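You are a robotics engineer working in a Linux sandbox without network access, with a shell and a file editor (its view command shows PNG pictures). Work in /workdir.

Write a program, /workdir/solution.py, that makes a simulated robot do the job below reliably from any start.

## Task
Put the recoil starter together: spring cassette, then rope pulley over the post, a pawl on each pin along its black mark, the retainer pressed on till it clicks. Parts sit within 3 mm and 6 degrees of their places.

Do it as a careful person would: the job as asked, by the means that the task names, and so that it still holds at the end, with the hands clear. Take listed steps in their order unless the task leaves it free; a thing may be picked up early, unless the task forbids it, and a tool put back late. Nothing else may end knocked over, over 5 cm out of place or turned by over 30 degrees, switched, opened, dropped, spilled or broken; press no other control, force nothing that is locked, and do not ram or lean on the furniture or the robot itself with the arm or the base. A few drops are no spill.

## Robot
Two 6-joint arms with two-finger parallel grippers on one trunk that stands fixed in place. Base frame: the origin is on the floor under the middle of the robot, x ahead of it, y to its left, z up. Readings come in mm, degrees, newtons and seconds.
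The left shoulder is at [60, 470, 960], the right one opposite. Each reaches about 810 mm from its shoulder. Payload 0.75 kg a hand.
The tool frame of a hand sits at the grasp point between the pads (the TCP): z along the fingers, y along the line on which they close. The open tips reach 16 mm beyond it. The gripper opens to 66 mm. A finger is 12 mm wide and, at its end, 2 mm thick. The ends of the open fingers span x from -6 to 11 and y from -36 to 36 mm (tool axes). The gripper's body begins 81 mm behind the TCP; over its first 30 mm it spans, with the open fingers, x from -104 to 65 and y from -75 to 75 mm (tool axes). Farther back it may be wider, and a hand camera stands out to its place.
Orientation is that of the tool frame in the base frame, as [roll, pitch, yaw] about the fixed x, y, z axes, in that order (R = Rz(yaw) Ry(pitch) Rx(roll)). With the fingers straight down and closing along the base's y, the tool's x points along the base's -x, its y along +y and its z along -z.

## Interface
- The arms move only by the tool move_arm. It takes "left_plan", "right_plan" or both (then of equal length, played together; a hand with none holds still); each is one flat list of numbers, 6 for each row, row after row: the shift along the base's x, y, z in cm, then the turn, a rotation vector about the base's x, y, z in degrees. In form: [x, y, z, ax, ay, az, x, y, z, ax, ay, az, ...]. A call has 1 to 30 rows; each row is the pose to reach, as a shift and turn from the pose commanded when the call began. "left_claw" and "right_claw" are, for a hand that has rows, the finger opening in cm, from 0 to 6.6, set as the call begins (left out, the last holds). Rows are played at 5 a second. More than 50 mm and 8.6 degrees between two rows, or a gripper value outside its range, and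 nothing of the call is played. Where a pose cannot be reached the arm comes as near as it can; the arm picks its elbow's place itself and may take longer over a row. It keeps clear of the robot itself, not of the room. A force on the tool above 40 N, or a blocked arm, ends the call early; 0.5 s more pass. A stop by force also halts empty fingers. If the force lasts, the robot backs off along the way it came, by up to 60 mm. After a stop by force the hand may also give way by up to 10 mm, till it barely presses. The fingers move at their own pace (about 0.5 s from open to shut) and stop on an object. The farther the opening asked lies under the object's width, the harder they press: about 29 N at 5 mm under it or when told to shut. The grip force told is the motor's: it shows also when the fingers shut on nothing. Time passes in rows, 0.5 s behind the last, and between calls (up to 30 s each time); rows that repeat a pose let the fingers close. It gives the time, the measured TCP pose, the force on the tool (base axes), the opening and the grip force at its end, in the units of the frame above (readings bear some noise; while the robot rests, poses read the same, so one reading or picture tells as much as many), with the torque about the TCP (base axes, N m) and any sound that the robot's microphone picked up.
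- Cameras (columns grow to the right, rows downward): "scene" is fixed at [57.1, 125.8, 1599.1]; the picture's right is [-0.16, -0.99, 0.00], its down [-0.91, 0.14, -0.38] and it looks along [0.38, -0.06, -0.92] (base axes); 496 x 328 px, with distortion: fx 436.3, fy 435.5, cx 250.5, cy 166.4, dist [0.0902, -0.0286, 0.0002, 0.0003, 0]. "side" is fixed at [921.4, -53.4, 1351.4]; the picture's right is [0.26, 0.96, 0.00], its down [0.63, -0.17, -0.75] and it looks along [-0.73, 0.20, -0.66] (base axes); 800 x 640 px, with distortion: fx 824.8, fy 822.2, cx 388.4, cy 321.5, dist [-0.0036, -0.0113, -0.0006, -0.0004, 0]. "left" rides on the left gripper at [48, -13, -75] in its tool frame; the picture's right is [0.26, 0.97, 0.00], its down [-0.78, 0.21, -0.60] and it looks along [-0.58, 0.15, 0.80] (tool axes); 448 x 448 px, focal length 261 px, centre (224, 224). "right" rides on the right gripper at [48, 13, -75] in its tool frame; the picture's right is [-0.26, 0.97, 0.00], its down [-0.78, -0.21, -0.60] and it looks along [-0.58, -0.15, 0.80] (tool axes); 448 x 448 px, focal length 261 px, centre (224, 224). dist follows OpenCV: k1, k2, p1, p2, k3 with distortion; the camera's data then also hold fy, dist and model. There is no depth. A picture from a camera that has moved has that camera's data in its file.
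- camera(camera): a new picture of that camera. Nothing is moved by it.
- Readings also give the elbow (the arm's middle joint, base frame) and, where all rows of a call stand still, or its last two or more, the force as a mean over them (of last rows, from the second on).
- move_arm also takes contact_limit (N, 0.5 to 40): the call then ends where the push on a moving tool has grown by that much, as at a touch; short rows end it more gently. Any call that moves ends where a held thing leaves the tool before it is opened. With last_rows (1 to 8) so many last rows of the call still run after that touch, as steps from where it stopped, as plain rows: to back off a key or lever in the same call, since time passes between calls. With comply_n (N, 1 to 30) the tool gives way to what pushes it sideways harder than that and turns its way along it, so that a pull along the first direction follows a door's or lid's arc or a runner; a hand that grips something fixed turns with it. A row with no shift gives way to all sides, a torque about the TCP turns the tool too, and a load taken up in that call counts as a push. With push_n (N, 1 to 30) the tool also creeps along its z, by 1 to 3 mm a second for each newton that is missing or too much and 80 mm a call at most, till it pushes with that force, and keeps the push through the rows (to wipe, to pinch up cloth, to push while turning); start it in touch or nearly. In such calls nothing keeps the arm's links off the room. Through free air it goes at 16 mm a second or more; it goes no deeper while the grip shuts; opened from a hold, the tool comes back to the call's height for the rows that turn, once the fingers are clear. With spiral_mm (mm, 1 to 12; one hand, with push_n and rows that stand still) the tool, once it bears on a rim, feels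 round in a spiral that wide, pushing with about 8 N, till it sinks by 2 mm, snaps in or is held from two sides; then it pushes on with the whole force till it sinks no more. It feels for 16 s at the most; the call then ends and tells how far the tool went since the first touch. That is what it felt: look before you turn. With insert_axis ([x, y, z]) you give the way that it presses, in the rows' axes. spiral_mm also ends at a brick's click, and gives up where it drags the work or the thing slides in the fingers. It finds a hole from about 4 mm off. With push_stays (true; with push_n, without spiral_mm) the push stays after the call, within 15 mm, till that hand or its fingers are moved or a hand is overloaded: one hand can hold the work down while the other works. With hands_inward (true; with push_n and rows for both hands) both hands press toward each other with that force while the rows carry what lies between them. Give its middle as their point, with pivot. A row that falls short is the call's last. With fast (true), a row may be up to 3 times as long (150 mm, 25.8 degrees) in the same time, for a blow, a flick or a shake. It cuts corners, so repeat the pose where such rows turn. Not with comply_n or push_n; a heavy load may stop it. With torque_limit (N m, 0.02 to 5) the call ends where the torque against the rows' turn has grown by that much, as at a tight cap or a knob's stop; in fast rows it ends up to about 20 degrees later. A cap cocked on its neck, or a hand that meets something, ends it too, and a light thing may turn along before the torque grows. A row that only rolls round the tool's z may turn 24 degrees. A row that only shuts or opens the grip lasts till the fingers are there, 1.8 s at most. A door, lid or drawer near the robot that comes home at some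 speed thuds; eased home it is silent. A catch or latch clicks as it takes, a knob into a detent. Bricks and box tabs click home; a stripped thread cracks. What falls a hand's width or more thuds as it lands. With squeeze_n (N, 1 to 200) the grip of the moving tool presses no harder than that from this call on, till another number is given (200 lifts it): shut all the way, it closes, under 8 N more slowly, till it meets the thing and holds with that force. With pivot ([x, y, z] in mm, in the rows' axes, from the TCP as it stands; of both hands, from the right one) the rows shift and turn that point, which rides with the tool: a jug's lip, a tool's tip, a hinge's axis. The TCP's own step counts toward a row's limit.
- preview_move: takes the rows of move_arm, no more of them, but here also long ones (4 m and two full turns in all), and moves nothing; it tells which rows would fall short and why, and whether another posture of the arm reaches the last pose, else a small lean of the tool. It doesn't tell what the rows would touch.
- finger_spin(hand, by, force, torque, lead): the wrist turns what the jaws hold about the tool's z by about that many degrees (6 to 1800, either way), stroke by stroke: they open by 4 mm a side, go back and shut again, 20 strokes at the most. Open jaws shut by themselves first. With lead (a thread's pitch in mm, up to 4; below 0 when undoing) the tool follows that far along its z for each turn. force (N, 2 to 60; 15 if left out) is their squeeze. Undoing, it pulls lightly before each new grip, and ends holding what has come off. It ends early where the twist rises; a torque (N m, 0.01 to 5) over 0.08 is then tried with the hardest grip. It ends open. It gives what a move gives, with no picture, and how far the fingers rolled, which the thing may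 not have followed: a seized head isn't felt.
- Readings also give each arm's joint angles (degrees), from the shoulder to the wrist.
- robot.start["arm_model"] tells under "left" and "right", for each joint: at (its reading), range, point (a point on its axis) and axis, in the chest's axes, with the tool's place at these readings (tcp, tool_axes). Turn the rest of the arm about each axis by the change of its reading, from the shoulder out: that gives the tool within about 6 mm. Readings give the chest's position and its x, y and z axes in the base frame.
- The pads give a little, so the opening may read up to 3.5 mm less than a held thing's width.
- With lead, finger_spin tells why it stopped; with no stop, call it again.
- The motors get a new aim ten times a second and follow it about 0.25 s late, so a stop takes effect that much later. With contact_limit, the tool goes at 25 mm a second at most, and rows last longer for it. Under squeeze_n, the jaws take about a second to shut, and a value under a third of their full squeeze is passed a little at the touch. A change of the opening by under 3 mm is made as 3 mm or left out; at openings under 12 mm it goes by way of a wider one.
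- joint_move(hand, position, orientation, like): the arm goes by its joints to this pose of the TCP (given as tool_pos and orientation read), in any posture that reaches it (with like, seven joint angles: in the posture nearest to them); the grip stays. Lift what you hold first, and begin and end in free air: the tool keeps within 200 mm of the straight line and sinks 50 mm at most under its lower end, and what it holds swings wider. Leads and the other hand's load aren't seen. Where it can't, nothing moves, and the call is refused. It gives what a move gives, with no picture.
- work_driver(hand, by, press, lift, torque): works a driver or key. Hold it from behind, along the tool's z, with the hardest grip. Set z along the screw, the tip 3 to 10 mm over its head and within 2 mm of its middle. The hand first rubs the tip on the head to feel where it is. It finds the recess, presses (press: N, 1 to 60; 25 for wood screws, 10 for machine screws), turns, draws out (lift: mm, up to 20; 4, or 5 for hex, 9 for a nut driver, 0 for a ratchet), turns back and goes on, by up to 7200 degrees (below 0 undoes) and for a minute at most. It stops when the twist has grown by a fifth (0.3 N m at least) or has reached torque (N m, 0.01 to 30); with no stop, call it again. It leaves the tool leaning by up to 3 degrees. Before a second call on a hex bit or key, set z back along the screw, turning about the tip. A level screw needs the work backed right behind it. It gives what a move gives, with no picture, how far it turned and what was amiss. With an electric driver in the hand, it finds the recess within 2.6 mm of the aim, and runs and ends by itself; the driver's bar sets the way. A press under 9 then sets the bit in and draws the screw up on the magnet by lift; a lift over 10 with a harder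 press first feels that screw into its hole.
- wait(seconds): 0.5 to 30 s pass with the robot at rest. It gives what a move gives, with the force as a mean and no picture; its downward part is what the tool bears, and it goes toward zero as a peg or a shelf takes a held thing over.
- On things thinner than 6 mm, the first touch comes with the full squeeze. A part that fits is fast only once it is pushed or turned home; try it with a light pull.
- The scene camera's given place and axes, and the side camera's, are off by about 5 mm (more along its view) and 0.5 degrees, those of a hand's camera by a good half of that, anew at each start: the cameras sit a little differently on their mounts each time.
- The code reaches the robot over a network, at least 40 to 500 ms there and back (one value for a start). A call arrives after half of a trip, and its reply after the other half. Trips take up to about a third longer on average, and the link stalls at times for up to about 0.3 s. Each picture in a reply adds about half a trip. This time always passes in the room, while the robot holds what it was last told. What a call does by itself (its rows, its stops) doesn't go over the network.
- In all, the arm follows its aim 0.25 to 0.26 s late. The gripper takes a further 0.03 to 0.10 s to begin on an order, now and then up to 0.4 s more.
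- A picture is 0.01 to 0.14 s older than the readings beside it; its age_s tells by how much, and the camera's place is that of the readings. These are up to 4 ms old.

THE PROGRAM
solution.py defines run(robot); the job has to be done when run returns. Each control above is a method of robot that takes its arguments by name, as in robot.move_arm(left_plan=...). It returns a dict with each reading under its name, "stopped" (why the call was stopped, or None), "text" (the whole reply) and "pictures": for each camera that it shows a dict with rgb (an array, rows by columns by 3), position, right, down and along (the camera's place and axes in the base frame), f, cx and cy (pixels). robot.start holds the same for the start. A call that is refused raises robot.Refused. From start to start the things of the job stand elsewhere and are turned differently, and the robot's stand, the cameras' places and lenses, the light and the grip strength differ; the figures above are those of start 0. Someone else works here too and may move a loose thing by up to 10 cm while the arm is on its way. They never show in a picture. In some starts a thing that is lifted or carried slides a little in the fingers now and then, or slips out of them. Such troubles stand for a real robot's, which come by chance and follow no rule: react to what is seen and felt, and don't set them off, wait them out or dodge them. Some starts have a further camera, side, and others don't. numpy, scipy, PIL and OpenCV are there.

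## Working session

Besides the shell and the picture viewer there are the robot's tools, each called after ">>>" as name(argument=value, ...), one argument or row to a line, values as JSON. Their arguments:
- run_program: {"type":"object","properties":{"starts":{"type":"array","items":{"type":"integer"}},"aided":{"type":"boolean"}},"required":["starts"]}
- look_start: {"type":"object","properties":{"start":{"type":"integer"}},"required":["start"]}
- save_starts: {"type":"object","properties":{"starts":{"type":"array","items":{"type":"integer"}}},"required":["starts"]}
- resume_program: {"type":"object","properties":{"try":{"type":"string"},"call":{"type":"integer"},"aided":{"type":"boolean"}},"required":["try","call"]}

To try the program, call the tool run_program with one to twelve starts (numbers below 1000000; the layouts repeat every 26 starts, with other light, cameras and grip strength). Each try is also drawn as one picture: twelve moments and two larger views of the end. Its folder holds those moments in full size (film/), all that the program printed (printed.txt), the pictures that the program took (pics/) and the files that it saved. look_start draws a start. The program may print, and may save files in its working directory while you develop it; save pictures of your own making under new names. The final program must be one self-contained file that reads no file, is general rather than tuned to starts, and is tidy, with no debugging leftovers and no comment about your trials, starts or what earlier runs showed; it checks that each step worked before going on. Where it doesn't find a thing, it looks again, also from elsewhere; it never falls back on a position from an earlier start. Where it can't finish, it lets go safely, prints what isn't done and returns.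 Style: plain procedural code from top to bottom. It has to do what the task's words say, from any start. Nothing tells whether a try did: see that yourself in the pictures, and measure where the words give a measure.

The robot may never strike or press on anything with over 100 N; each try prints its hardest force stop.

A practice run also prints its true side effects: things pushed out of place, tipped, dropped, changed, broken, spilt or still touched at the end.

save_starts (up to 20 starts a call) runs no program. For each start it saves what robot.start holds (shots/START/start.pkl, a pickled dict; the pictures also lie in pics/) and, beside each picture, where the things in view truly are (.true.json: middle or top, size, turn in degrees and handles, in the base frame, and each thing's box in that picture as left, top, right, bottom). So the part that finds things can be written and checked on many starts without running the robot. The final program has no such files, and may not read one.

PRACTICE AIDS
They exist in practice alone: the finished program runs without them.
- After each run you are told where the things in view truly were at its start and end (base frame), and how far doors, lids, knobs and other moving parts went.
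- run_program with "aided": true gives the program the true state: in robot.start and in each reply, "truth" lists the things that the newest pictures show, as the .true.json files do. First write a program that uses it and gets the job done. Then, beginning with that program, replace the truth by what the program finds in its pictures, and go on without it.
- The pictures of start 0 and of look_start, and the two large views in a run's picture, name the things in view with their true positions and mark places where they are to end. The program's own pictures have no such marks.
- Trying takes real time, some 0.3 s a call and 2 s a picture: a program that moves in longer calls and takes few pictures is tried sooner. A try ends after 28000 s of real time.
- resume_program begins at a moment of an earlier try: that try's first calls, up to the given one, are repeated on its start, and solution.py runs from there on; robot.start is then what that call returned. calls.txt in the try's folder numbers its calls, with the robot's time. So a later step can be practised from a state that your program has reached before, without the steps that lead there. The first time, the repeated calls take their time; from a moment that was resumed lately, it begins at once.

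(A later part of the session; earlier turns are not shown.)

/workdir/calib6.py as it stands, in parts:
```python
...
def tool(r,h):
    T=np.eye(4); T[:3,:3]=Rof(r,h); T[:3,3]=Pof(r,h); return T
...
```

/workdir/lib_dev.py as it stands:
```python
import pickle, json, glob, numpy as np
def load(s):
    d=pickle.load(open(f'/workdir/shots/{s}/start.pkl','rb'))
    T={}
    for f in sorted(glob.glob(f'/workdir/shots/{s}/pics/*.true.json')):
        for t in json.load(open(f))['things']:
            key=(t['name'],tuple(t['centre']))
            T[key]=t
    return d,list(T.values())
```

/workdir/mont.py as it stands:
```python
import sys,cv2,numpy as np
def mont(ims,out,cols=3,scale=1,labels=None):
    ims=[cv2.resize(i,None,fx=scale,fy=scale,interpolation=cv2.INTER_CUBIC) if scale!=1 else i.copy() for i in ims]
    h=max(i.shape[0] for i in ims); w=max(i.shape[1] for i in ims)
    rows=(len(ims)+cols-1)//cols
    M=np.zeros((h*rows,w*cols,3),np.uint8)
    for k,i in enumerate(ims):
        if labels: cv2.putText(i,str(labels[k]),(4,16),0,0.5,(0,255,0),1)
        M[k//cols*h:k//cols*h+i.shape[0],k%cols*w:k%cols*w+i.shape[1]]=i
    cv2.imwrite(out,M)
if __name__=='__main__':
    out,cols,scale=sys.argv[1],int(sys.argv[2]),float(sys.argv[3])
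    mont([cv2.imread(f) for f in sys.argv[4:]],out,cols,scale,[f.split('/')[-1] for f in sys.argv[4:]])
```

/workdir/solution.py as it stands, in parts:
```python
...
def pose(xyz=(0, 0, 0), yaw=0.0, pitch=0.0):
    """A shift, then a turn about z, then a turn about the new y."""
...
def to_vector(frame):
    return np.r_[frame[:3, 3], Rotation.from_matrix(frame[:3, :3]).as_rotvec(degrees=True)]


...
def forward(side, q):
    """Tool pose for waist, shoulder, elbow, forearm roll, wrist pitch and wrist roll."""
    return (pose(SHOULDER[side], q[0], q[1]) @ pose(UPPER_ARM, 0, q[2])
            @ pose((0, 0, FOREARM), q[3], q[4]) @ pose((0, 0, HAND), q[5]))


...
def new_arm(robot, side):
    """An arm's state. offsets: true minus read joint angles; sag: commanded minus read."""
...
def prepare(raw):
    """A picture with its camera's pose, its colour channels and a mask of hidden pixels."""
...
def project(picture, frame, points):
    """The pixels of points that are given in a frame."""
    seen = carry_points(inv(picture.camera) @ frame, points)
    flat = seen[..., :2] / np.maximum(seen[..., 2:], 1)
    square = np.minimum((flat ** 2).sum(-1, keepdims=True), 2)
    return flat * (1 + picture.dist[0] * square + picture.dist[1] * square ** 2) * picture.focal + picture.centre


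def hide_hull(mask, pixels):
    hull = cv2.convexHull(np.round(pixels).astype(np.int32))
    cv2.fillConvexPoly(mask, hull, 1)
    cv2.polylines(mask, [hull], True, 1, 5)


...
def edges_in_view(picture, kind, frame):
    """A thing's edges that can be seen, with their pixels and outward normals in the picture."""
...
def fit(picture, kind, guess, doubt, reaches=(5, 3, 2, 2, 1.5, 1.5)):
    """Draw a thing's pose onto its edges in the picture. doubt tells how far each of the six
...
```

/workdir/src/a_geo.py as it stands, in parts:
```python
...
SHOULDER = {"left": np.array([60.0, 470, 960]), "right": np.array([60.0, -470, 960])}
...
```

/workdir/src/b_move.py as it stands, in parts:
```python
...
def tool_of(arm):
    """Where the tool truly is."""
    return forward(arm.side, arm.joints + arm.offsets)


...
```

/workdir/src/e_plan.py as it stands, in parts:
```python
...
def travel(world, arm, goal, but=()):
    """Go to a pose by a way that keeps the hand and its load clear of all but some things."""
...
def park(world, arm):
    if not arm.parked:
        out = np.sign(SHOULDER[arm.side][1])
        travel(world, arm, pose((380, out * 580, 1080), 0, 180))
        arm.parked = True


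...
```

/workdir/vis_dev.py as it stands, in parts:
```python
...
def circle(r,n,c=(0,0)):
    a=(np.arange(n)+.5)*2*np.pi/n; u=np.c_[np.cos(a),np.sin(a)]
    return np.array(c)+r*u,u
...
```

```bash
cd /workdir && cat runs/009_start9/printed.txt | cut -c1-190
```

```text
same [0. 0. 0. 0. 0. 0.] -> [-0.   -0.04  0.09  0.   -0.05 -0.01]  read [38.4 47.8  0.  67.3 -0.5 64.4  0.3] F [-4.5  4.6 -1.3]
same [0. 0. 0. 0. 0. 0.] -> [-0.02 -0.01  0.    0.    0.01 -0.02]  read [38.4 47.8  0.  67.3 -0.5 64.4  0.3] F [-3.4  3.6 -1. ]
same [0. 0. 0. 0. 0. 0.] -> [-0.02  0.01 -0.05 -0.    0.05 -0.02]  read [38.4 47.8  0.  67.3 -0.5 64.4  0.3] F [-3.4  4.2 -0.6]
same [0. 0. 0. 0. 0. 0.] -> [-0.03  0.01 -0.08 -0.    0.07 -0.02]  read [38.4 47.8  0.  67.2 -0.5 64.4  0.3] F [-3.6  5.1 -0.4]
same [0. 0. 0. 0. 0. 0.] -> [-0.04  0.03 -0.17 -0.    0.14 -0.03]  read [38.4 47.8  0.  67.2 -0.5 64.5  0.3] F [-3.2  3.5 -1.5]
same [0. 0. 0. 0. 0. 0.] -> [-0.04 -0.01 -0.05  0.   -0.04 -0.04]  read [38.4 47.8  0.  67.2 -0.5 64.5  0.3] F [-3.   4.  -0.4]
same [0. 0. 0. 0. 0. 0.] -> [-0.05  0.01 -0.11  0.   -0.   -0.05]  read [38.4 47.8  0.  67.2 -0.5 64.5  0.3] F [-2.7  2.5  0.2]
same [0. 0. 0. 0. 0. 0.] -> [-0.05  0.01 -0.13  0.    0.02 -0.05]  read [38.4 47.8  0.  67.2 -0.5 64.5  0.3] F [-2.5  2.2 -1. ]
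same3 [0. 0. 0. 0. 0. 0.] -> [-0.06  0.04 -0.22  0.    0.08 -0.06]  read [38.5 47.8  0.  67.1 -0.5 64.5  0.3] F [-2.6  2.4 -0.7]
same3 [0. 0. 0. 0. 0. 0.] -> [-0.09 -0.05 -0.11  0.   -0.04 -0.09]  read [38.5 47.8  0.  67.1 -0.5 64.5  0.3] F [-2.5  1.5 -0.5]
same3 [0. 0. 0. 0. 0. 0.] -> [-0.1  -0.05 -0.13  0.   -0.02 -0.1 ]  read [38.5 47.8  0.  67.1 -0.5 64.5  0.3] F [-2.3  2.4 -0.5]
same3 [0. 0. 0. 0. 0. 0.] -> [-0.1  -0.06 -0.16  0.    0.02 -0.11]  read [38.5 47.8  0.  67.1 -0.5 64.5  0.3] F [-1.8  1.8 -0.3]
wait [-0.11 -0.02 -0.25  0.    0.07 -0.11]
wait [-0.12 -0.02 -0.27  0.    0.09 -0.02]
wait [-0.12 -0.07 -0.19  0.   -0.04 -0.03]
j4 [0. 0. 0. 0. 0. 0.] -> [-0.13 -0.06 -0.22  0.   -0.02 -0.03]  read [38.5 47.8  0.  67.  -0.5 64.5  0.3] F [-1.5  0.5 -0.8]
j4 [0.  0.  0.  0.  0.1 0. ] -> [-0.14 -0.06 -0.24  0.    0.   -0.04]  read [38.5 47.8  0.  67.  -0.5 64.5  0.3] F [-1.4  0.6 -0.3]
j4 [0.  0.  0.  0.  0.2 0. ] -> [-0.14 -0.06 -0.24  0.    0.   -0.04]  read [38.5 47.8  0.  67.  -0.5 64.5  0.3] F [ 4.3 -2.8 -0.7]
j4 [0.  0.  0.  0.  0.3 0. ] -> [-0.14 -0.06 -0.24  0.    0.   -0.04]  read [38.5 47.8  0.  67.  -0.5 64.5  0.3] F [ 5.  -3.3 -1.6]
j4 [0.  0.  0.  0.  0.4 0. ] -> [-0.15 -0.03 -0.29 -0.    0.23 -0.05]  read [38.5 47.8  0.  67.  -0.5 64.6  0.3] F [-1.2  0.6 -0.9]
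j4 [0.  0.  0.  0.  0.5 0. ] -> [-0.15 -0.04 -0.29 -0.    0.24 -0.05]  read [38.5 47.8  0.  67.  -0.5 64.6  0.3] F [ 0.2  0.6 -0.3]
j4 [0.  0.  0.  0.  0.6 0. ] -> [-0.15 -0.04 -0.29 -0.    0.24 -0.05]  read [38.5 47.8  0.  67.  -0.5 64.6  0.3] F [ 2.  -1.4 -0.7]
j4 [0.  0.  0.  0.  0.7 0. ] -> [-0.13 -0.05 -0.3  -0.    0.25 -0.03]  read [38.5 47.8  0.  67.  -0.5 64.6  0.3] F [ 2.7 -2.1 -0.9]
j4 [0.  0.  0.  0.  0.8 0. ] -> [-0.13 -0.05 -0.3  -0.    0.25 -0.03]  read [38.5 47.8  0.  67.  -0.5 64.6  0.3] F [ 4.8 -3.6 -2.4]
j4 [0.  0.  0.  0.  0.8 0. ] -> [-0.18 -0.06 -0.27  0.11  0.24 -0.12]  read [38.6 47.8  0.  67.1 -0.5 64.6  0.3] F [ 3.7 -3.4 -1.1]
j4 [0.  0.  0.  0.  0.7 0. ] -> [-0.18 -0.08 -0.21  0.11  0.2  -0.12]  read [38.6 47.8  0.  67.1 -0.5 64.6  0.3] F [ 4.3 -3.2 -0.9]
j4 [0.  0.  0.  0.  0.6 0. ] -> [-0.19 -0.07 -0.23  0.11  0.31 -0.13]  read [38.6 47.8  0.  67.1 -0.5 64.7  0.3] F [ 0.1 -0.5 -0.3]
j4 [0.  0.  0.  0.  0.5 0. ] -> [-0.19 -0.04 -0.28  0.11  0.42 -0.14]  read [38.6 47.7  0.  67.1 -0.5 64.8  0.3] F [ 1.6 -1.5 -1.3]
j4 [0.  0.  0.  0.  0.4 0. ] -> [-0.2  -0.06 -0.25  0.11  0.51 -0.15]  read [38.6 47.7  0.  67.1 -0.5 65.   0.3] F [-2.8  2.2 -1.6]
j4 [0.  0.  0.  0.  0.3 0. ] -> [-0.2  -0.07 -0.25  0.11  0.52 -0.15]  read [38.6 47.7  0.  67.  -0.5 65.   0.3] F [-2.4  1.9 -1.8]
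j4 [0.  0.  0.  0.  0.2 0. ] -> [-0.21 -0.03 -0.34  0.11  0.47 -0.15]  read [38.6 47.7  0.  67.  -0.5 64.8  0.3] F [-1.8  1.8  0.6]
j4 [0.  0.  0.  0.  0.1 0. ] -> [-0.21 -0.04 -0.34  0.11  0.48 -0.15]  read [38.6 47.7  0.  67.  -0.5 64.8  0.4] F [-2.7  2.6  0.1]
j4 [0. 0. 0. 0. 0. 0.] -> [-0.23 -0.06 -0.31  0.11  0.28 -0.17]  read [38.6 47.7  0.  67.  -0.5 64.7  0.4] F [-1.1  0.7  0.7]
j4 [-0.  -0.  -0.  -0.  -0.1 -0. ] -> [-0.22 -0.06 -0.35  0.11  0.31 -0.16]  read [38.6 47.7  0.  67.  -0.5 64.7  0.4] F [-4.3  3.3  0.8]
j4 [-0.  -0.  -0.  -0.  -0.2 -0. ] -> [-0.22 -0.05 -0.38  0.11  0.23 -0.17]  read [38.6 47.7  0.  67.  -0.5 64.6  0.4] F [-0.1  1.7 -0.1]
j4 [-0.  -0.  -0.  -0.  -0.3 -0. ] -> [-0.23 -0.03 -0.44  0.11  0.27 -0.17]  read [38.6 47.7  0.  66.9 -0.5 64.6  0.4] F [-4.2  4.1 -0.3]
j4 [-0.  -0.  -0.  -0.  -0.4 -0. ] -> [-0.18 -0.11 -0.16  0.01 -0.72 -0.09]  read [38.6 47.7  0.  67.1 -0.5 63.7  0.4] F [ 6.9 -5.1 -1.6]
j4 [-0.  -0.  -0.  -0.  -0.5 -0. ] -> [-0.19 -0.13 -0.13  0.01 -0.74 -0.1 ]  read [38.6 47.7  0.  67.1 -0.5 63.7  0.4] F [ 4.4 -2.9 -1.5]
j4 [-0.  -0.  -0.  -0.  -0.6 -0. ] -> [-0.23 -0.13 -0.13  0.12 -0.74 -0.19]  read [38.6 47.7  0.  67.2 -0.5 63.7  0.4] F [ 4.  -3.9 -1. ]
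j4 [-0.  -0.  -0.  -0.  -0.7 -0. ] -> [-0.22 -0.12 -0.16  0.12 -0.62 -0.18]  read [38.6 47.7  0.  67.2 -0.5 63.7  0.4] F [-0.7  1.5 -1.2]
j4 [-0.  -0.  -0.  -0.  -0.8 -0. ] -> [-0.23 -0.1  -0.19  0.12 -0.61 -0.19]  read [38.6 47.7  0.  67.2 -0.5 63.7  0.4] F [ 1.1 -0.8  0.3]
j4 [-0.  -0.  -0.  -0.  -0.8 -0. ] -> [-0.23 -0.11 -0.19  0.12 -0.6  -0.19]  read [38.6 47.7  0.  67.1 -0.5 63.7  0.4] F [-0.5 -0.3 -0.1]
j4 [-0.  -0.  -0.  -0.  -0.7 -0. ] -> [-0.23 -0.18 -0.05  0.12 -0.77 -0.19]  read [38.6 47.7  0.  67.1 -0.5 63.7  0.4] F [ 0.8 -0.4  0.6]
j4 [-0.  -0.  -0.  -0.  -0.6 -0. ] -> [-0.23 -0.18 -0.05  0.12 -0.77 -0.19]  read [38.6 47.7  0.  67.1 -0.5 63.7  0.4] F [ 1.3 -0.9  0.6]
j4 [-0.  -0.  -0.  -0.  -0.5 -0. ] -> [-0.23 -0.18 -0.05  0.12 -0.77 -0.19]  read [38.6 47.7  0.  67.1 -0.5 63.7  0.4] F [ 0.  -0.6 -0.5]
j4 [-0.  -0.  -0.  -0.  -0.4 -0. ] -> [-0.23 -0.18 -0.08  0.12 -0.74 -0.18]  read [38.6 47.7  0.  67.1 -0.5 63.7  0.4] F [ 0.4  0.5 -0.3]
j4 [-0.  -0.  -0.  -0.  -0.3 -0. ] -> [-0.23 -0.15 -0.1   0.12 -0.45 -0.18]  read [38.6 47.7  0.  67.1 -0.5 64.   0.4] F [-2.2  0.7 -0.7]
j4 [-0.  -0.  -0.  -0.  -0.2 -0. ] -> [-0.23 -0.15 -0.1   0.12 -0.45 -0.18]  read [38.6 47.7  0.  67.1 -0.5 64.1  0.4] F [-0.2 -0.1 -0.9]
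j4 [-0.  -0.  -0.  -0.  -0.1 -0. ] -> [-0.23 -0.16 -0.1   0.12 -0.44 -0.18]  read [38.6 47.7  0.  67.1 -0.5 64.1  0.4] F [ 0.   0.3 -1.1]
j4 [-0. -0. -0. -0. -0. -0.] -> [-0.25 -0.12 -0.19  0.11  0.11 -0.2 ]  read [38.6 47.7  0.  67.1 -0.5 64.5  0.4] F [-6.3  4.7  0.4]
j3 [0. 0. 0. 0. 0. 0.] -> [-0.25 -0.1  -0.25  0.11  0.15 -0.2 ]  read [38.6 47.7  0.  67.1 -0.5 64.5  0.4] F [-6.1  3.8 -0.8]
j3 [0.  0.  0.  0.1 0.  0. ] -> [-0.25 -0.08 -0.31  0.11  0.19 -0.2 ]  read [38.6 47.7  0.  67.1 -0.5 64.5  0.4] F [-1.6  2.1 -0.7]
j3 [0.  0.  0.  0.2 0.  0. ] -> [-0.25 -0.14 -0.2   0.11  0.05 -0.19]  read [38.6 47.7  0.  67.  -0.5 64.5  0.4] F [-2.3  2.3 -0.6]
j3 [0.  0.  0.  0.3 0.  0. ] -> [-0.25 -0.14 -0.23  0.11  0.07 -0.2 ]  read [38.6 47.7  0.  67.  -0.5 64.5  0.4] F [-2.8  2.5  0.6]
j3 [0.  0.  0.  0.4 0.  0. ] -> [-0.25 -0.14 -0.3   0.11  0.04 -0.2 ]  read [38.6 47.7  0.  67.  -0.5 64.5  0.4] F [ 1.4 -2.  -0.6]
j3 [0.  0.  0.  0.5 0.  0. ] -> [-0.25 -0.14 -0.3   0.11  0.04 -0.2 ]  read [38.6 47.7  0.  67.  -0.5 64.5  0.4] F [ 1.4 -1.3 -0.7]
j3 [0.  0.  0.  0.6 0.  0. ] -> [-0.24 -0.11 -0.3   0.56 -0.18 -0.19]  read [38.6 47.7  0.  67.  -1.  64.2  0.4] F [1.5 0.2 0.3]
j3 [0.  0.  0.  0.7 0.  0. ] -> [-0.24 -0.15 -0.25  0.56 -0.1  -0.19]  read [38.6 47.7  0.  67.  -1.  64.4  0.4] F [-2.9  2.2 -0.1]
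j3 [0.  0.  0.  0.8 0.  0. ] -> [-0.24 -0.13 -0.28  0.55 -0.09 -0.18]  read [38.6 47.7  0.  67.  -1.  64.4  0.4] F [-1.3  1.9 -0.4]
j3 [0.  0.  0.  0.8 0.  0. ] -> [-0.24 -0.13 -0.31  0.55 -0.06 -0.19]  read [38.6 47.7  0.  67.  -1.  64.4  0.4] F [-2.8  1.7 -0.2]
j3 [0.  0.  0.  0.7 0.  0. ] -> [-0.24 -0.11 -0.34  0.55 -0.05 -0.18]  read [38.6 47.7  0.  67.  -1.  64.4  0.4] F [-2.   2.1 -0.5]
j3 [0.  0.  0.  0.6 0.  0. ] -> [-0.24 -0.11 -0.34  0.55 -0.05 -0.18]  read [38.6 47.7  0.  67.  -1.  64.4  0.4] F [ 3.  -2.3 -0.4]
j3 [0.  0.  0.  0.5 0.  0. ] -> [-0.24 -0.13 -0.31  0.55 -0.06 -0.19]  read [38.6 47.7  0.  67.  -1.  64.4  0.4] F [ 3.6 -1.2  0.9]
j3 [0.  0.  0.  0.4 0.  0. ] -> [-0.24 -0.13 -0.31  0.55 -0.06 -0.19]  read [38.6 47.7  0.  67.  -1.  64.4  0.4] F [ 2.6 -1.4 -0.7]
j3 [0.  0.  0.  0.3 0.  0. ] -> [-0.24 -0.12 -0.3   0.55 -0.07 -0.19]  read [38.6 47.7  0.  67.  -1.  64.4  0.4] F [ 2.2 -1.9 -0.6]
j3 [0.  0.  0.  0.2 0.  0. ] -> [-0.25 -0.14 -0.27  0.56 -0.09 -0.19]  read [38.6 47.7  0.  67.  -1.  64.4  0.4] F [ 3.8 -2.4 -0.1]
j3 [0.  0.  0.  0.1 0.  0. ] -> [-0.25 -0.08 -0.38  0.11  0.07 -0.2 ]  read [38.6 47.7  0.  67.  -0.6 64.4  0.4] F [-1.1  0.9  0. ]
j3 [0. 0. 0. 0. 0. 0.] -> [-0.26 -0.1  -0.35  0.11  0.15 -0.2 ]  read [38.6 47.7  0.  67.  -0.5 64.6  0.4] F [-5.3  3.8  0.4]
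j3 [-0.  -0.  -0.  -0.1 -0.  -0. ] -> [-0.26 -0.08 -0.41  0.11  0.19 -0.21]  read [38.6 47.7  0.  67.  -0.5 64.6  0.4] F [-5.5  3.9  0.3]
j3 [-0.  -0.  -0.  -0.2 -0.  -0. ] -> [-0.22 -0.11 -0.34 -0.33 -0.25 -0.08]  read [38.6 47.7  0.  67.  -0.2 64.2  0.3] F [ 3.8 -3.3  0.1]
j3 [-0.  -0.  -0.  -0.3 -0.  -0. ] -> [-0.22 -0.14 -0.28 -0.33 -0.28 -0.08]  read [38.6 47.7  0.  67.  -0.2 64.2  0.3] F [ 5.2 -2.8  0.8]
j3 [-0.  -0.  -0.  -0.4 -0.  -0. ] -> [-0.26 -0.13 -0.31 -0.22 -0.06 -0.17]  read [38.6 47.7  0.  67.  -0.2 64.4  0.3] F [0.  0.4 0.4]
j3 [-0.  -0.  -0.  -0.5 -0.  -0. ] -> [-0.27 -0.12 -0.33 -0.22 -0.05 -0.18]  read [38.6 47.7  0.  67.  -0.2 64.4  0.3] F [-0.8  0.4 -1.2]
j3 [-0.  -0.  -0.  -0.6 -0.  -0. ] -> [-0.24 -0.1  -0.36 -0.66  0.06 -0.05]  read [38.6 47.7  0.  67.   0.2 64.4  0.3] F [-0.6 -0.5  0.9]
j3 [-0.  -0.  -0.  -0.7 -0.  -0. ] -> [-0.24 -0.1  -0.36 -0.66  0.06 -0.15]  read [38.6 47.7  0.  67.   0.2 64.4  0.4] F [ 0.8 -0.3 -0.3]
j3 [-0.  -0.  -0.  -0.8 -0.  -0. ] -> [-0.24 -0.1  -0.36 -0.66  0.06 -0.15]  read [38.6 47.7  0.  67.   0.2 64.4  0.4] F [ 1.   0.3 -0.1]
j3 [-0.  -0.  -0.  -0.8 -0.  -0. ] -> [-0.24 -0.1  -0.36 -0.66  0.06 -0.15]  read [38.6 47.7  0.  67.   0.2 64.4  0.4] F [ 0.1 -0.2 -0.2]
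j3 [-0.  -0.  -0.  -0.7 -0.  -0. ] -> [-0.24 -0.11 -0.36 -0.66  0.07 -0.15]  read [38.6 47.7  0.  67.   0.2 64.4  0.4] F [ 0.4  0.  -0.2]
j3 [-0.  -0.  -0.  -0.6 -0.  -0. ] -> [-0.25 -0.12 -0.33 -0.66  0.05 -0.16]  read [38.6 47.7  0.  67.   0.2 64.4  0.4] F [-0.4 -1.  -0.8]
j3 [-0.  -0.  -0.  -0.5 -0.  -0. ] -> [-0.24 -0.15 -0.27 -0.66  0.02 -0.16]  read [38.6 47.7  0.  67.   0.2 64.5  0.4] F [ 0.2 -0.7 -1.2]
j3 [-0.  -0.  -0.  -0.4 -0.  -0. ] -> [-0.24 -0.12 -0.34 -0.66 -0.14 -0.16]  read [38.6 47.7  0.  67.   0.2 64.2  0.4] F [ 3.9 -2.9  0.4]
j3 [-0.  -0.  -0.  -0.3 -0.  -0. ] -> [-0.24 -0.11 -0.34 -0.66 -0.15 -0.16]  read [38.6 47.7  0.  67.   0.2 64.2  0.4] F [ 3.4 -3.6 -0.6]
j3 [-0.  -0.  -0.  -0.2 -0.  -0. ] -> [-0.26 -0.15 -0.34 -0.22  0.09 -0.16]  read [38.6 47.7  0.  67.  -0.3 64.4  0.4] F [-0.3  0.4 -0.3]
j3 [-0.  -0.  -0.  -0.1 -0.  -0. ] -> [-0.25 -0.13 -0.37 -0.22  0.1  -0.16]  read [38.6 47.7  0.  67.  -0.3 64.4  0.4] F [-0.6  0.3 -0.8]
j3 [-0. -0. -0. -0. -0. -0.] -> [-0.28 -0.18 -0.26 -0.1  -0.05 -0.24]  read [38.6 47.7  0.  67.  -0.3 64.4  0.4] F [ 1.9 -3.3 -0.4]
```

```bash
cd /workdir && cat > t_mount.py <<'EOF'
import solution as s, numpy as np, time, cv2, pickle
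from lib_dev import load
from mont import mont
np.set_printoptions(precision=2,suppress=True,linewidth=200)
def draw(p,kind,T,z=2,gam=.6):
    im=cv2.resize((255*(p.rgb[:,:,::-1]/255)**gam).astype(np.uint8),None,fx=z,fy=z,interpolation=cv2.INTER_CUBIC)
    for u in s.edges_in_view(p,kind,T)[1]: cv2.circle(im,tuple(np.round(((u+.5)*z-.5)*16).astype(int)),14,(0,255,0),-1,cv2.LINE_AA,4)
    return im
if __name__=='__main__':
  ims=[];Q=[]
  for k in range(26):
    d,T=load(k)
    class R:
        start=d
        def camera(self,camera): return d
    for h in ('left','right'):
        a=s.new_arm(R(),h); p=s.prepare(d['pictures'][h]); tool=s.forward(h,a.joints)
        fits=[s.fit(p,h,tool@s.pose((x,y,0)),(4,4,4,.3,.3,.3),(10,6,4,2,1.5)) for x in (0,-6,6) for y in (0,-5,5)]
        F,q=max(fits,key=lambda f:f[1]); Q.append(q)
        if q<.8: ims.append(draw(p,h,F)[220:760,60:840]); print(k,h,q,s.to_vector(s.inv(tool)@F))
  print(np.array(Q))
  mont(ims[:6],'pics/m.png',2)
EOF
python3 t_mount.py
```

```text
8 left 0.7794117647058824 [-3.02  0.82  1.35 -0.23 -0.25 -0.03]
9 left 0.6470588235294118 [ 2.16 -0.56  1.14  0.09  0.2   0.19]
14 left 0.7647058823529411 [ 4.26 -1.65 -3.66  0.29  0.3   0.01]
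17 right 0.7352941176470589 [ 3.33  4.77 -3.97 -0.27  0.19  0.23]
18 left 0.6617647058823529 [ 1.31 -2.9  -2.33  0.47  0.22 -0.19]
23 right 0.7205882352941176 [ 1.89 -1.11 -1.08 -0.03  0.    0.59]
24 right 0.6617647058823529 [ 1.08 -0.56  0.51 -0.05  0.06  0.4 ]
[1.   0.97 0.99 1.   0.97 0.97 0.99 1.   0.97 0.94 0.96 0.99 0.99 0.97 0.93 0.99 0.78 0.97 0.65 1.   0.88 0.99 1.   0.91 0.91 0.93 0.93 0.97 0.76 0.91 0.94 0.97 0.97 1.   0.93 0.74 0.66 0.99 0.87
 0.97 0.96 0.99 0.85 0.97 0.96 0.99 0.99 0.72 1.   0.66 0.99 0.97]
```

View /workdir/pics/m.png

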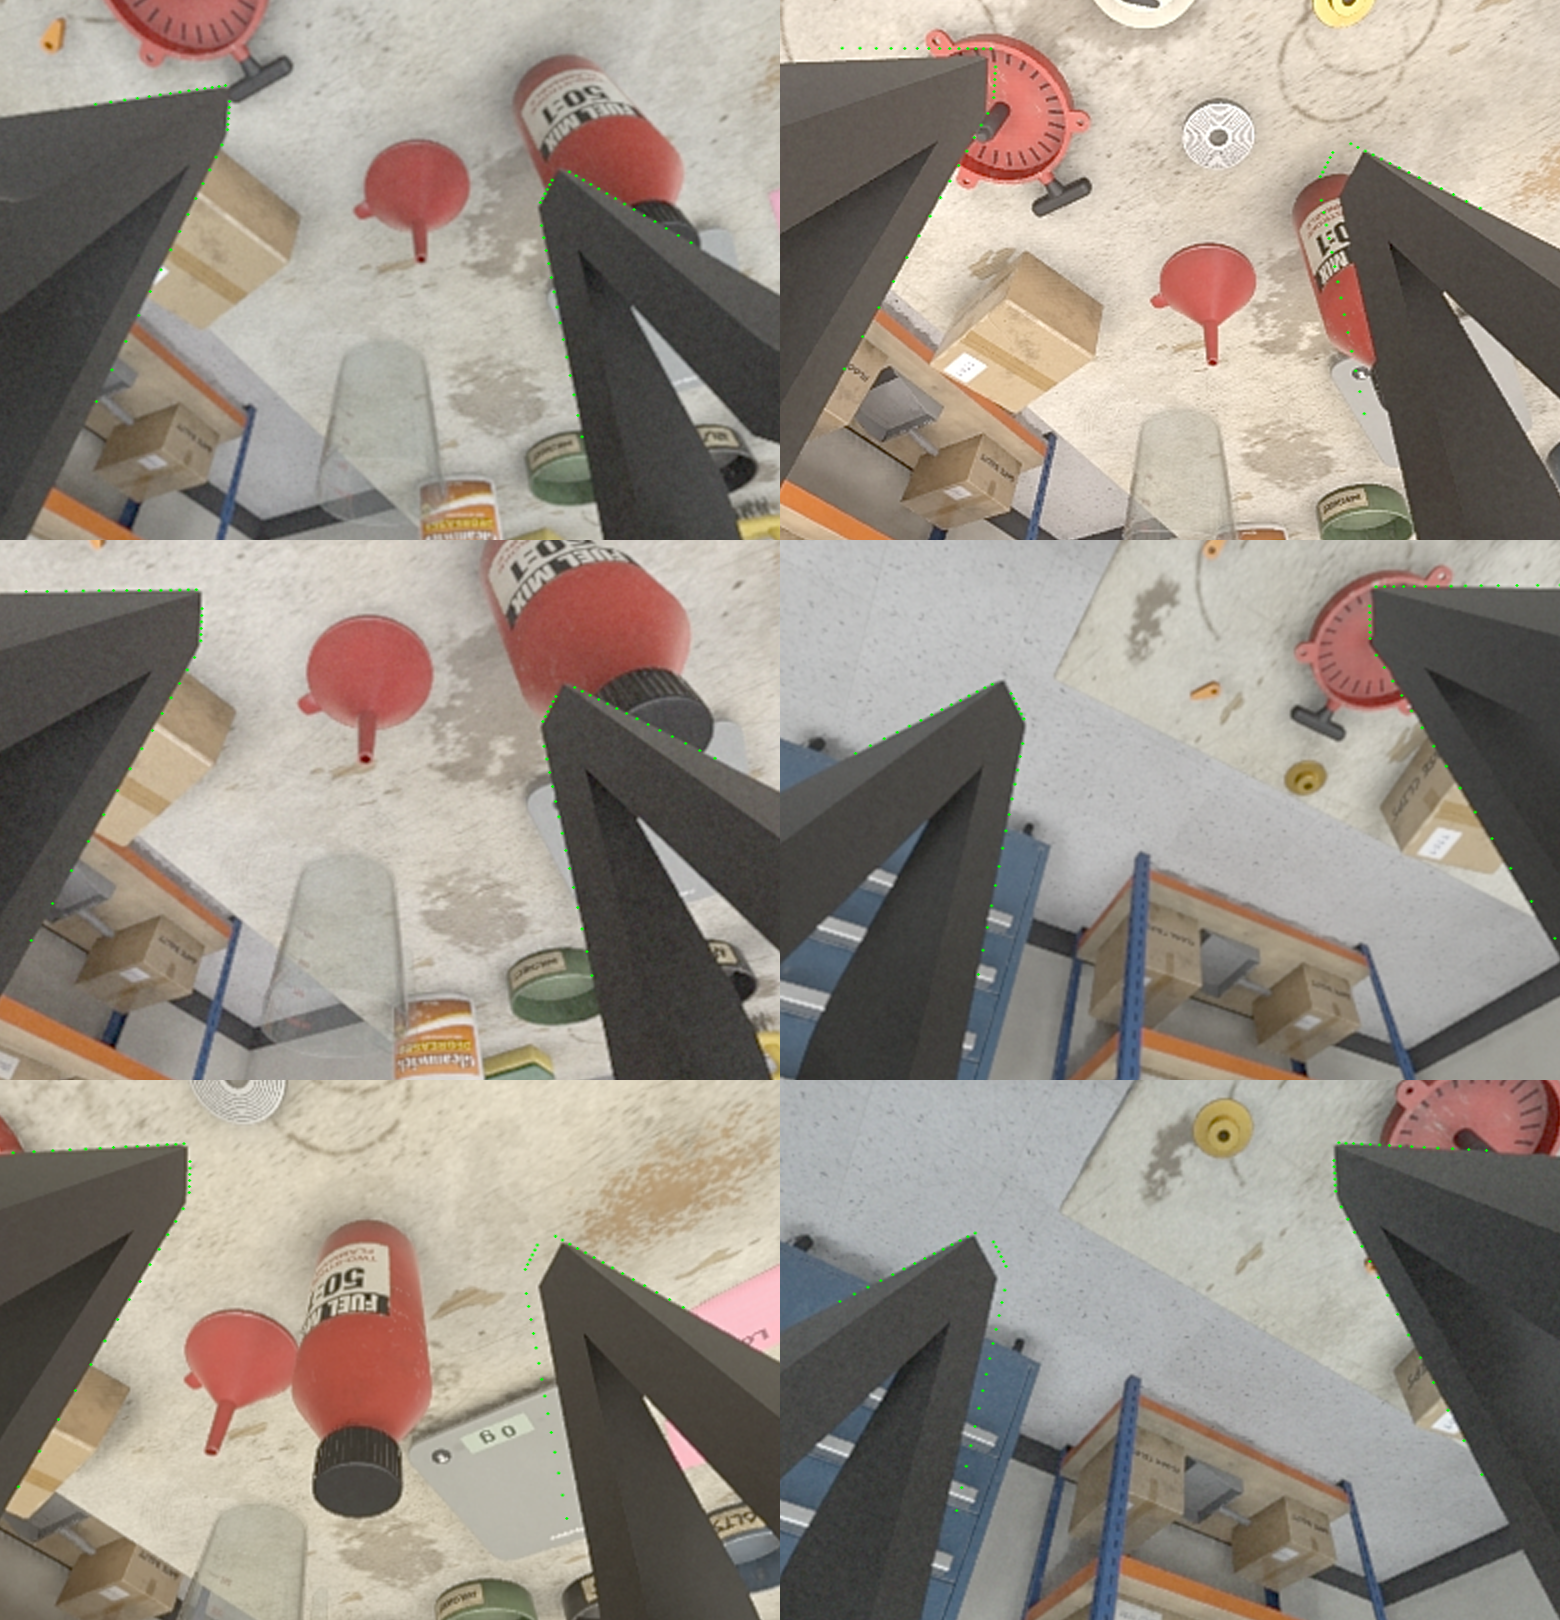

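```bash
cd /workdir && cat > t_mask.py <<'EOF'
import solution as s, numpy as np, time, cv2, pickle
from types import SimpleNamespace as NS
from itertools import product
from mont import mont
from t_mount import draw
L=pickle.load(open('runs/008_start9/log.pkl','rb'))
def full(p):
    r,g,b=cv2.split((p.rgb.astype(np.float32)/255)**2.2); p.channels=[(r+g+b)/3,r-(g+b)/2,r-b]; p.hidden=p.hidden*0; return p
op=[e for e in L if e[4]>65]; print([e[0] for e in op])
p=full(NS(**{**vars(op[0][2]),'rgb':np.max([e[2].rgb for e in op[:4]],0)})); tool=op[0][3]
t=time.time();F,q=max([s.fit(p,'left',tool@s.pose(d),(4,4,4,.3,.3,.3),(10,6,4,2,1.5)) for d in product((0,-5,5),repeat=3)],key=lambda f:f[1]); D=s.inv(tool)@F; print(q,s.to_vector(D),time.time()-t)
FINGER=np.array([(-1.9,0,16.4),(8.4,0,16.4),(8.4,2,16.4),(-23,5.6,-50),(29,11,-50),(29,30,-50),(-23,30,-50)])
ims=[]
for e in L:
    if e[0] in('over_cassette','entry_cassette','entry_pulley','entry_pawl','entry_retainer','over_retainer'):
        p=full(e[2])
        for way in (1,-1): s.hide_hull(p.hidden,s.project(p,e[3]@D,(FINGER+(0,e[4]/2,0))*(1,way,1)))
        im=(255*(p.rgb[:,:,::-1]/255)**.7).astype(np.uint8).copy(); c,_=cv2.findContours(p.hidden,cv2.RETR_LIST,cv2.CHAIN_APPROX_NONE); cv2.drawContours(im,c,-1,(0,255,0),1); ims.append(im)
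mont(ims,'pics/m.png',3,1.3)
EOF
python3 t_mask.py
```

```text
['see_cassette', 'over_cassette', 'after_cassette', 'see_pulley', 'over_pulley', 'after_pulley', 'see_pawl']
0.9705882352941176 [ 1.7   0.42 -7.2   0.08  0.29  0.14] 0.10287761688232422
```

View /workdir/pics/m.png

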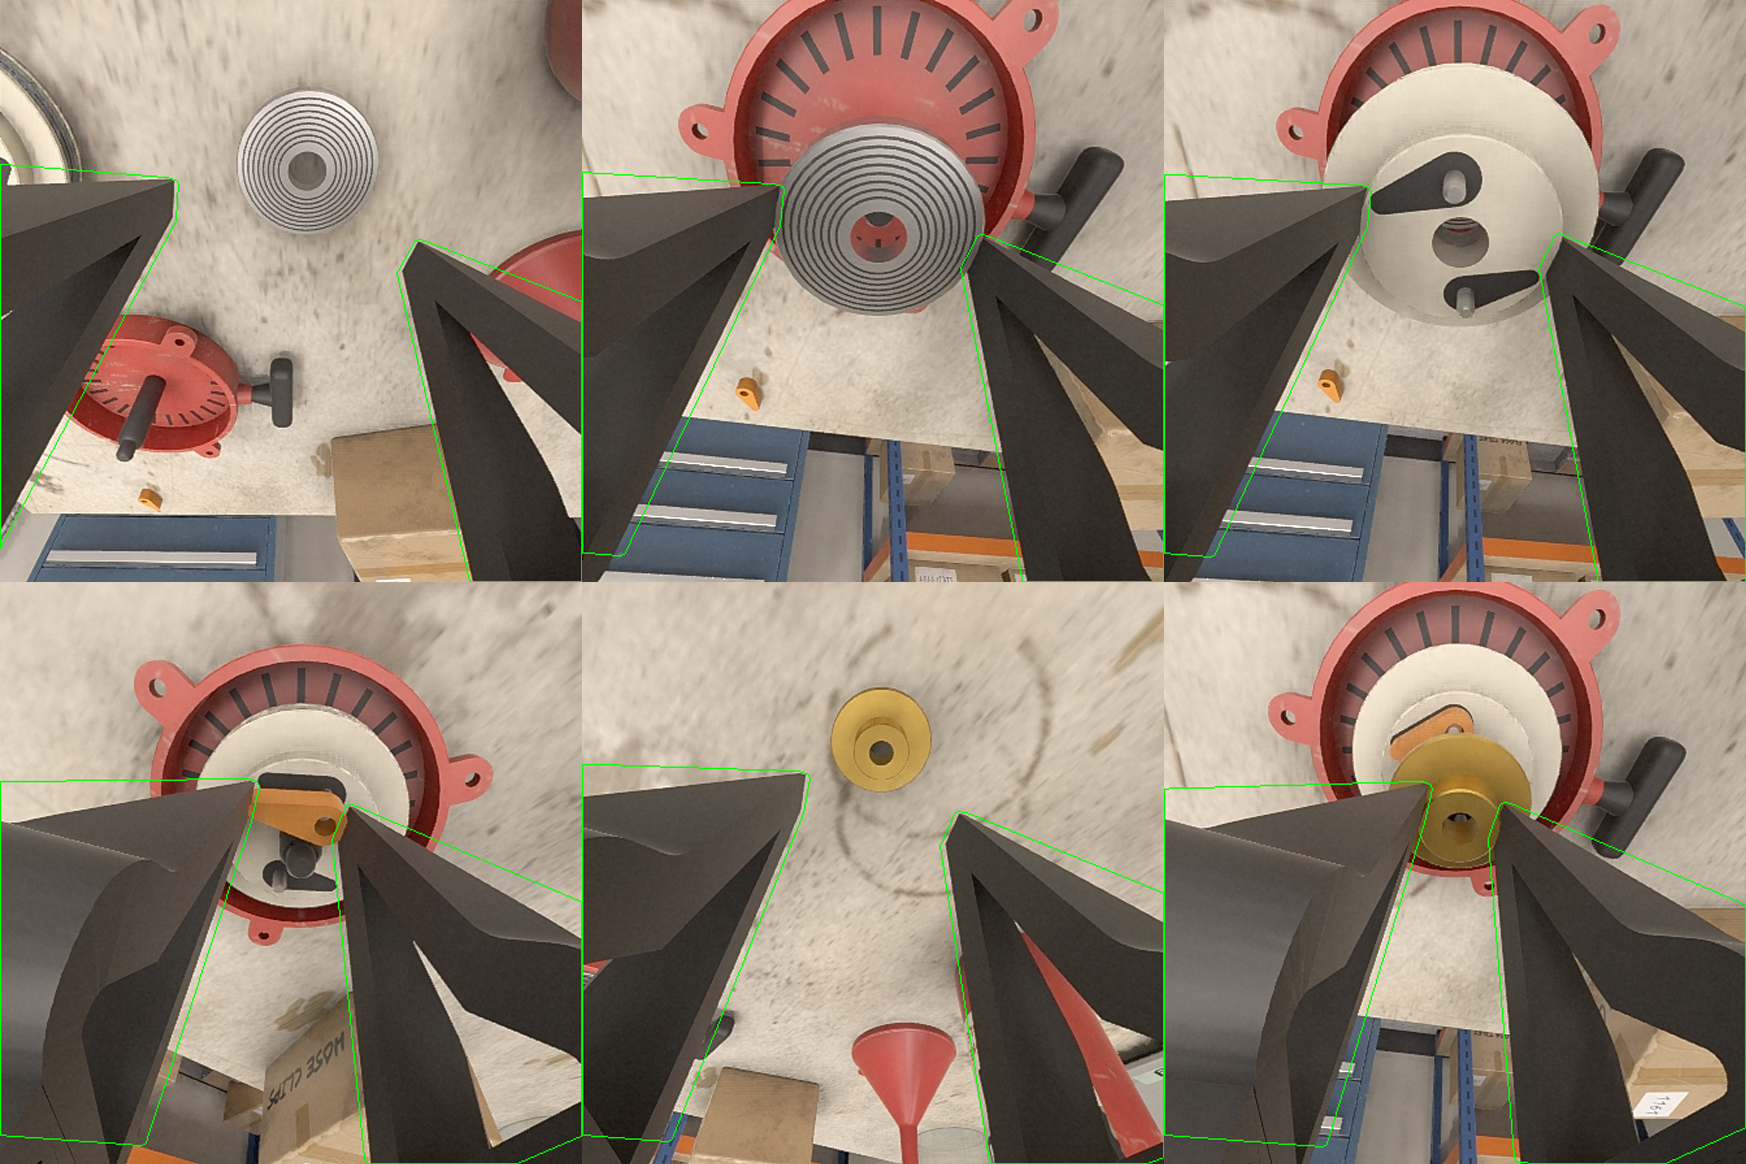

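```bash
cd /workdir/src && cat > x_exp3.py <<'EOF'
import pickle
def note(*a): print(*a)
def run(robot):
    world=SimpleNamespace(arms=[new_arm(robot,s) for s in SHOULDER],things=[],clutter=np.zeros((0,4)))
    for arm in world.arms: park(world,arm)
    out={}; T={}
    def snap(name,c):
        r=robot.camera(camera=c); out[name]=r['pictures'][c]
        for t in r['truth']: T[(t['name'],tuple(t['centre']))]=t
    snap('scene','scene'); 
    if 'side' in robot.start['pictures']: snap('side','side')
    for arm in world.arms:
        s=np.sign(SHOULDER[arm.side][1])
        travel(world,arm,pose((340,s*150,950),-s*35,180)); snap(arm.side,arm.side); out[arm.side+'_tool']=tool_of(arm); park(world,arm)
    pickle.dump((out,list(T.values())),open('survey.pkl','wb'))
EOF
cat a_geo.py b_move.py c_see.py e_plan.py x_exp3.py > ../solution.py
```

```text
(no output)
```

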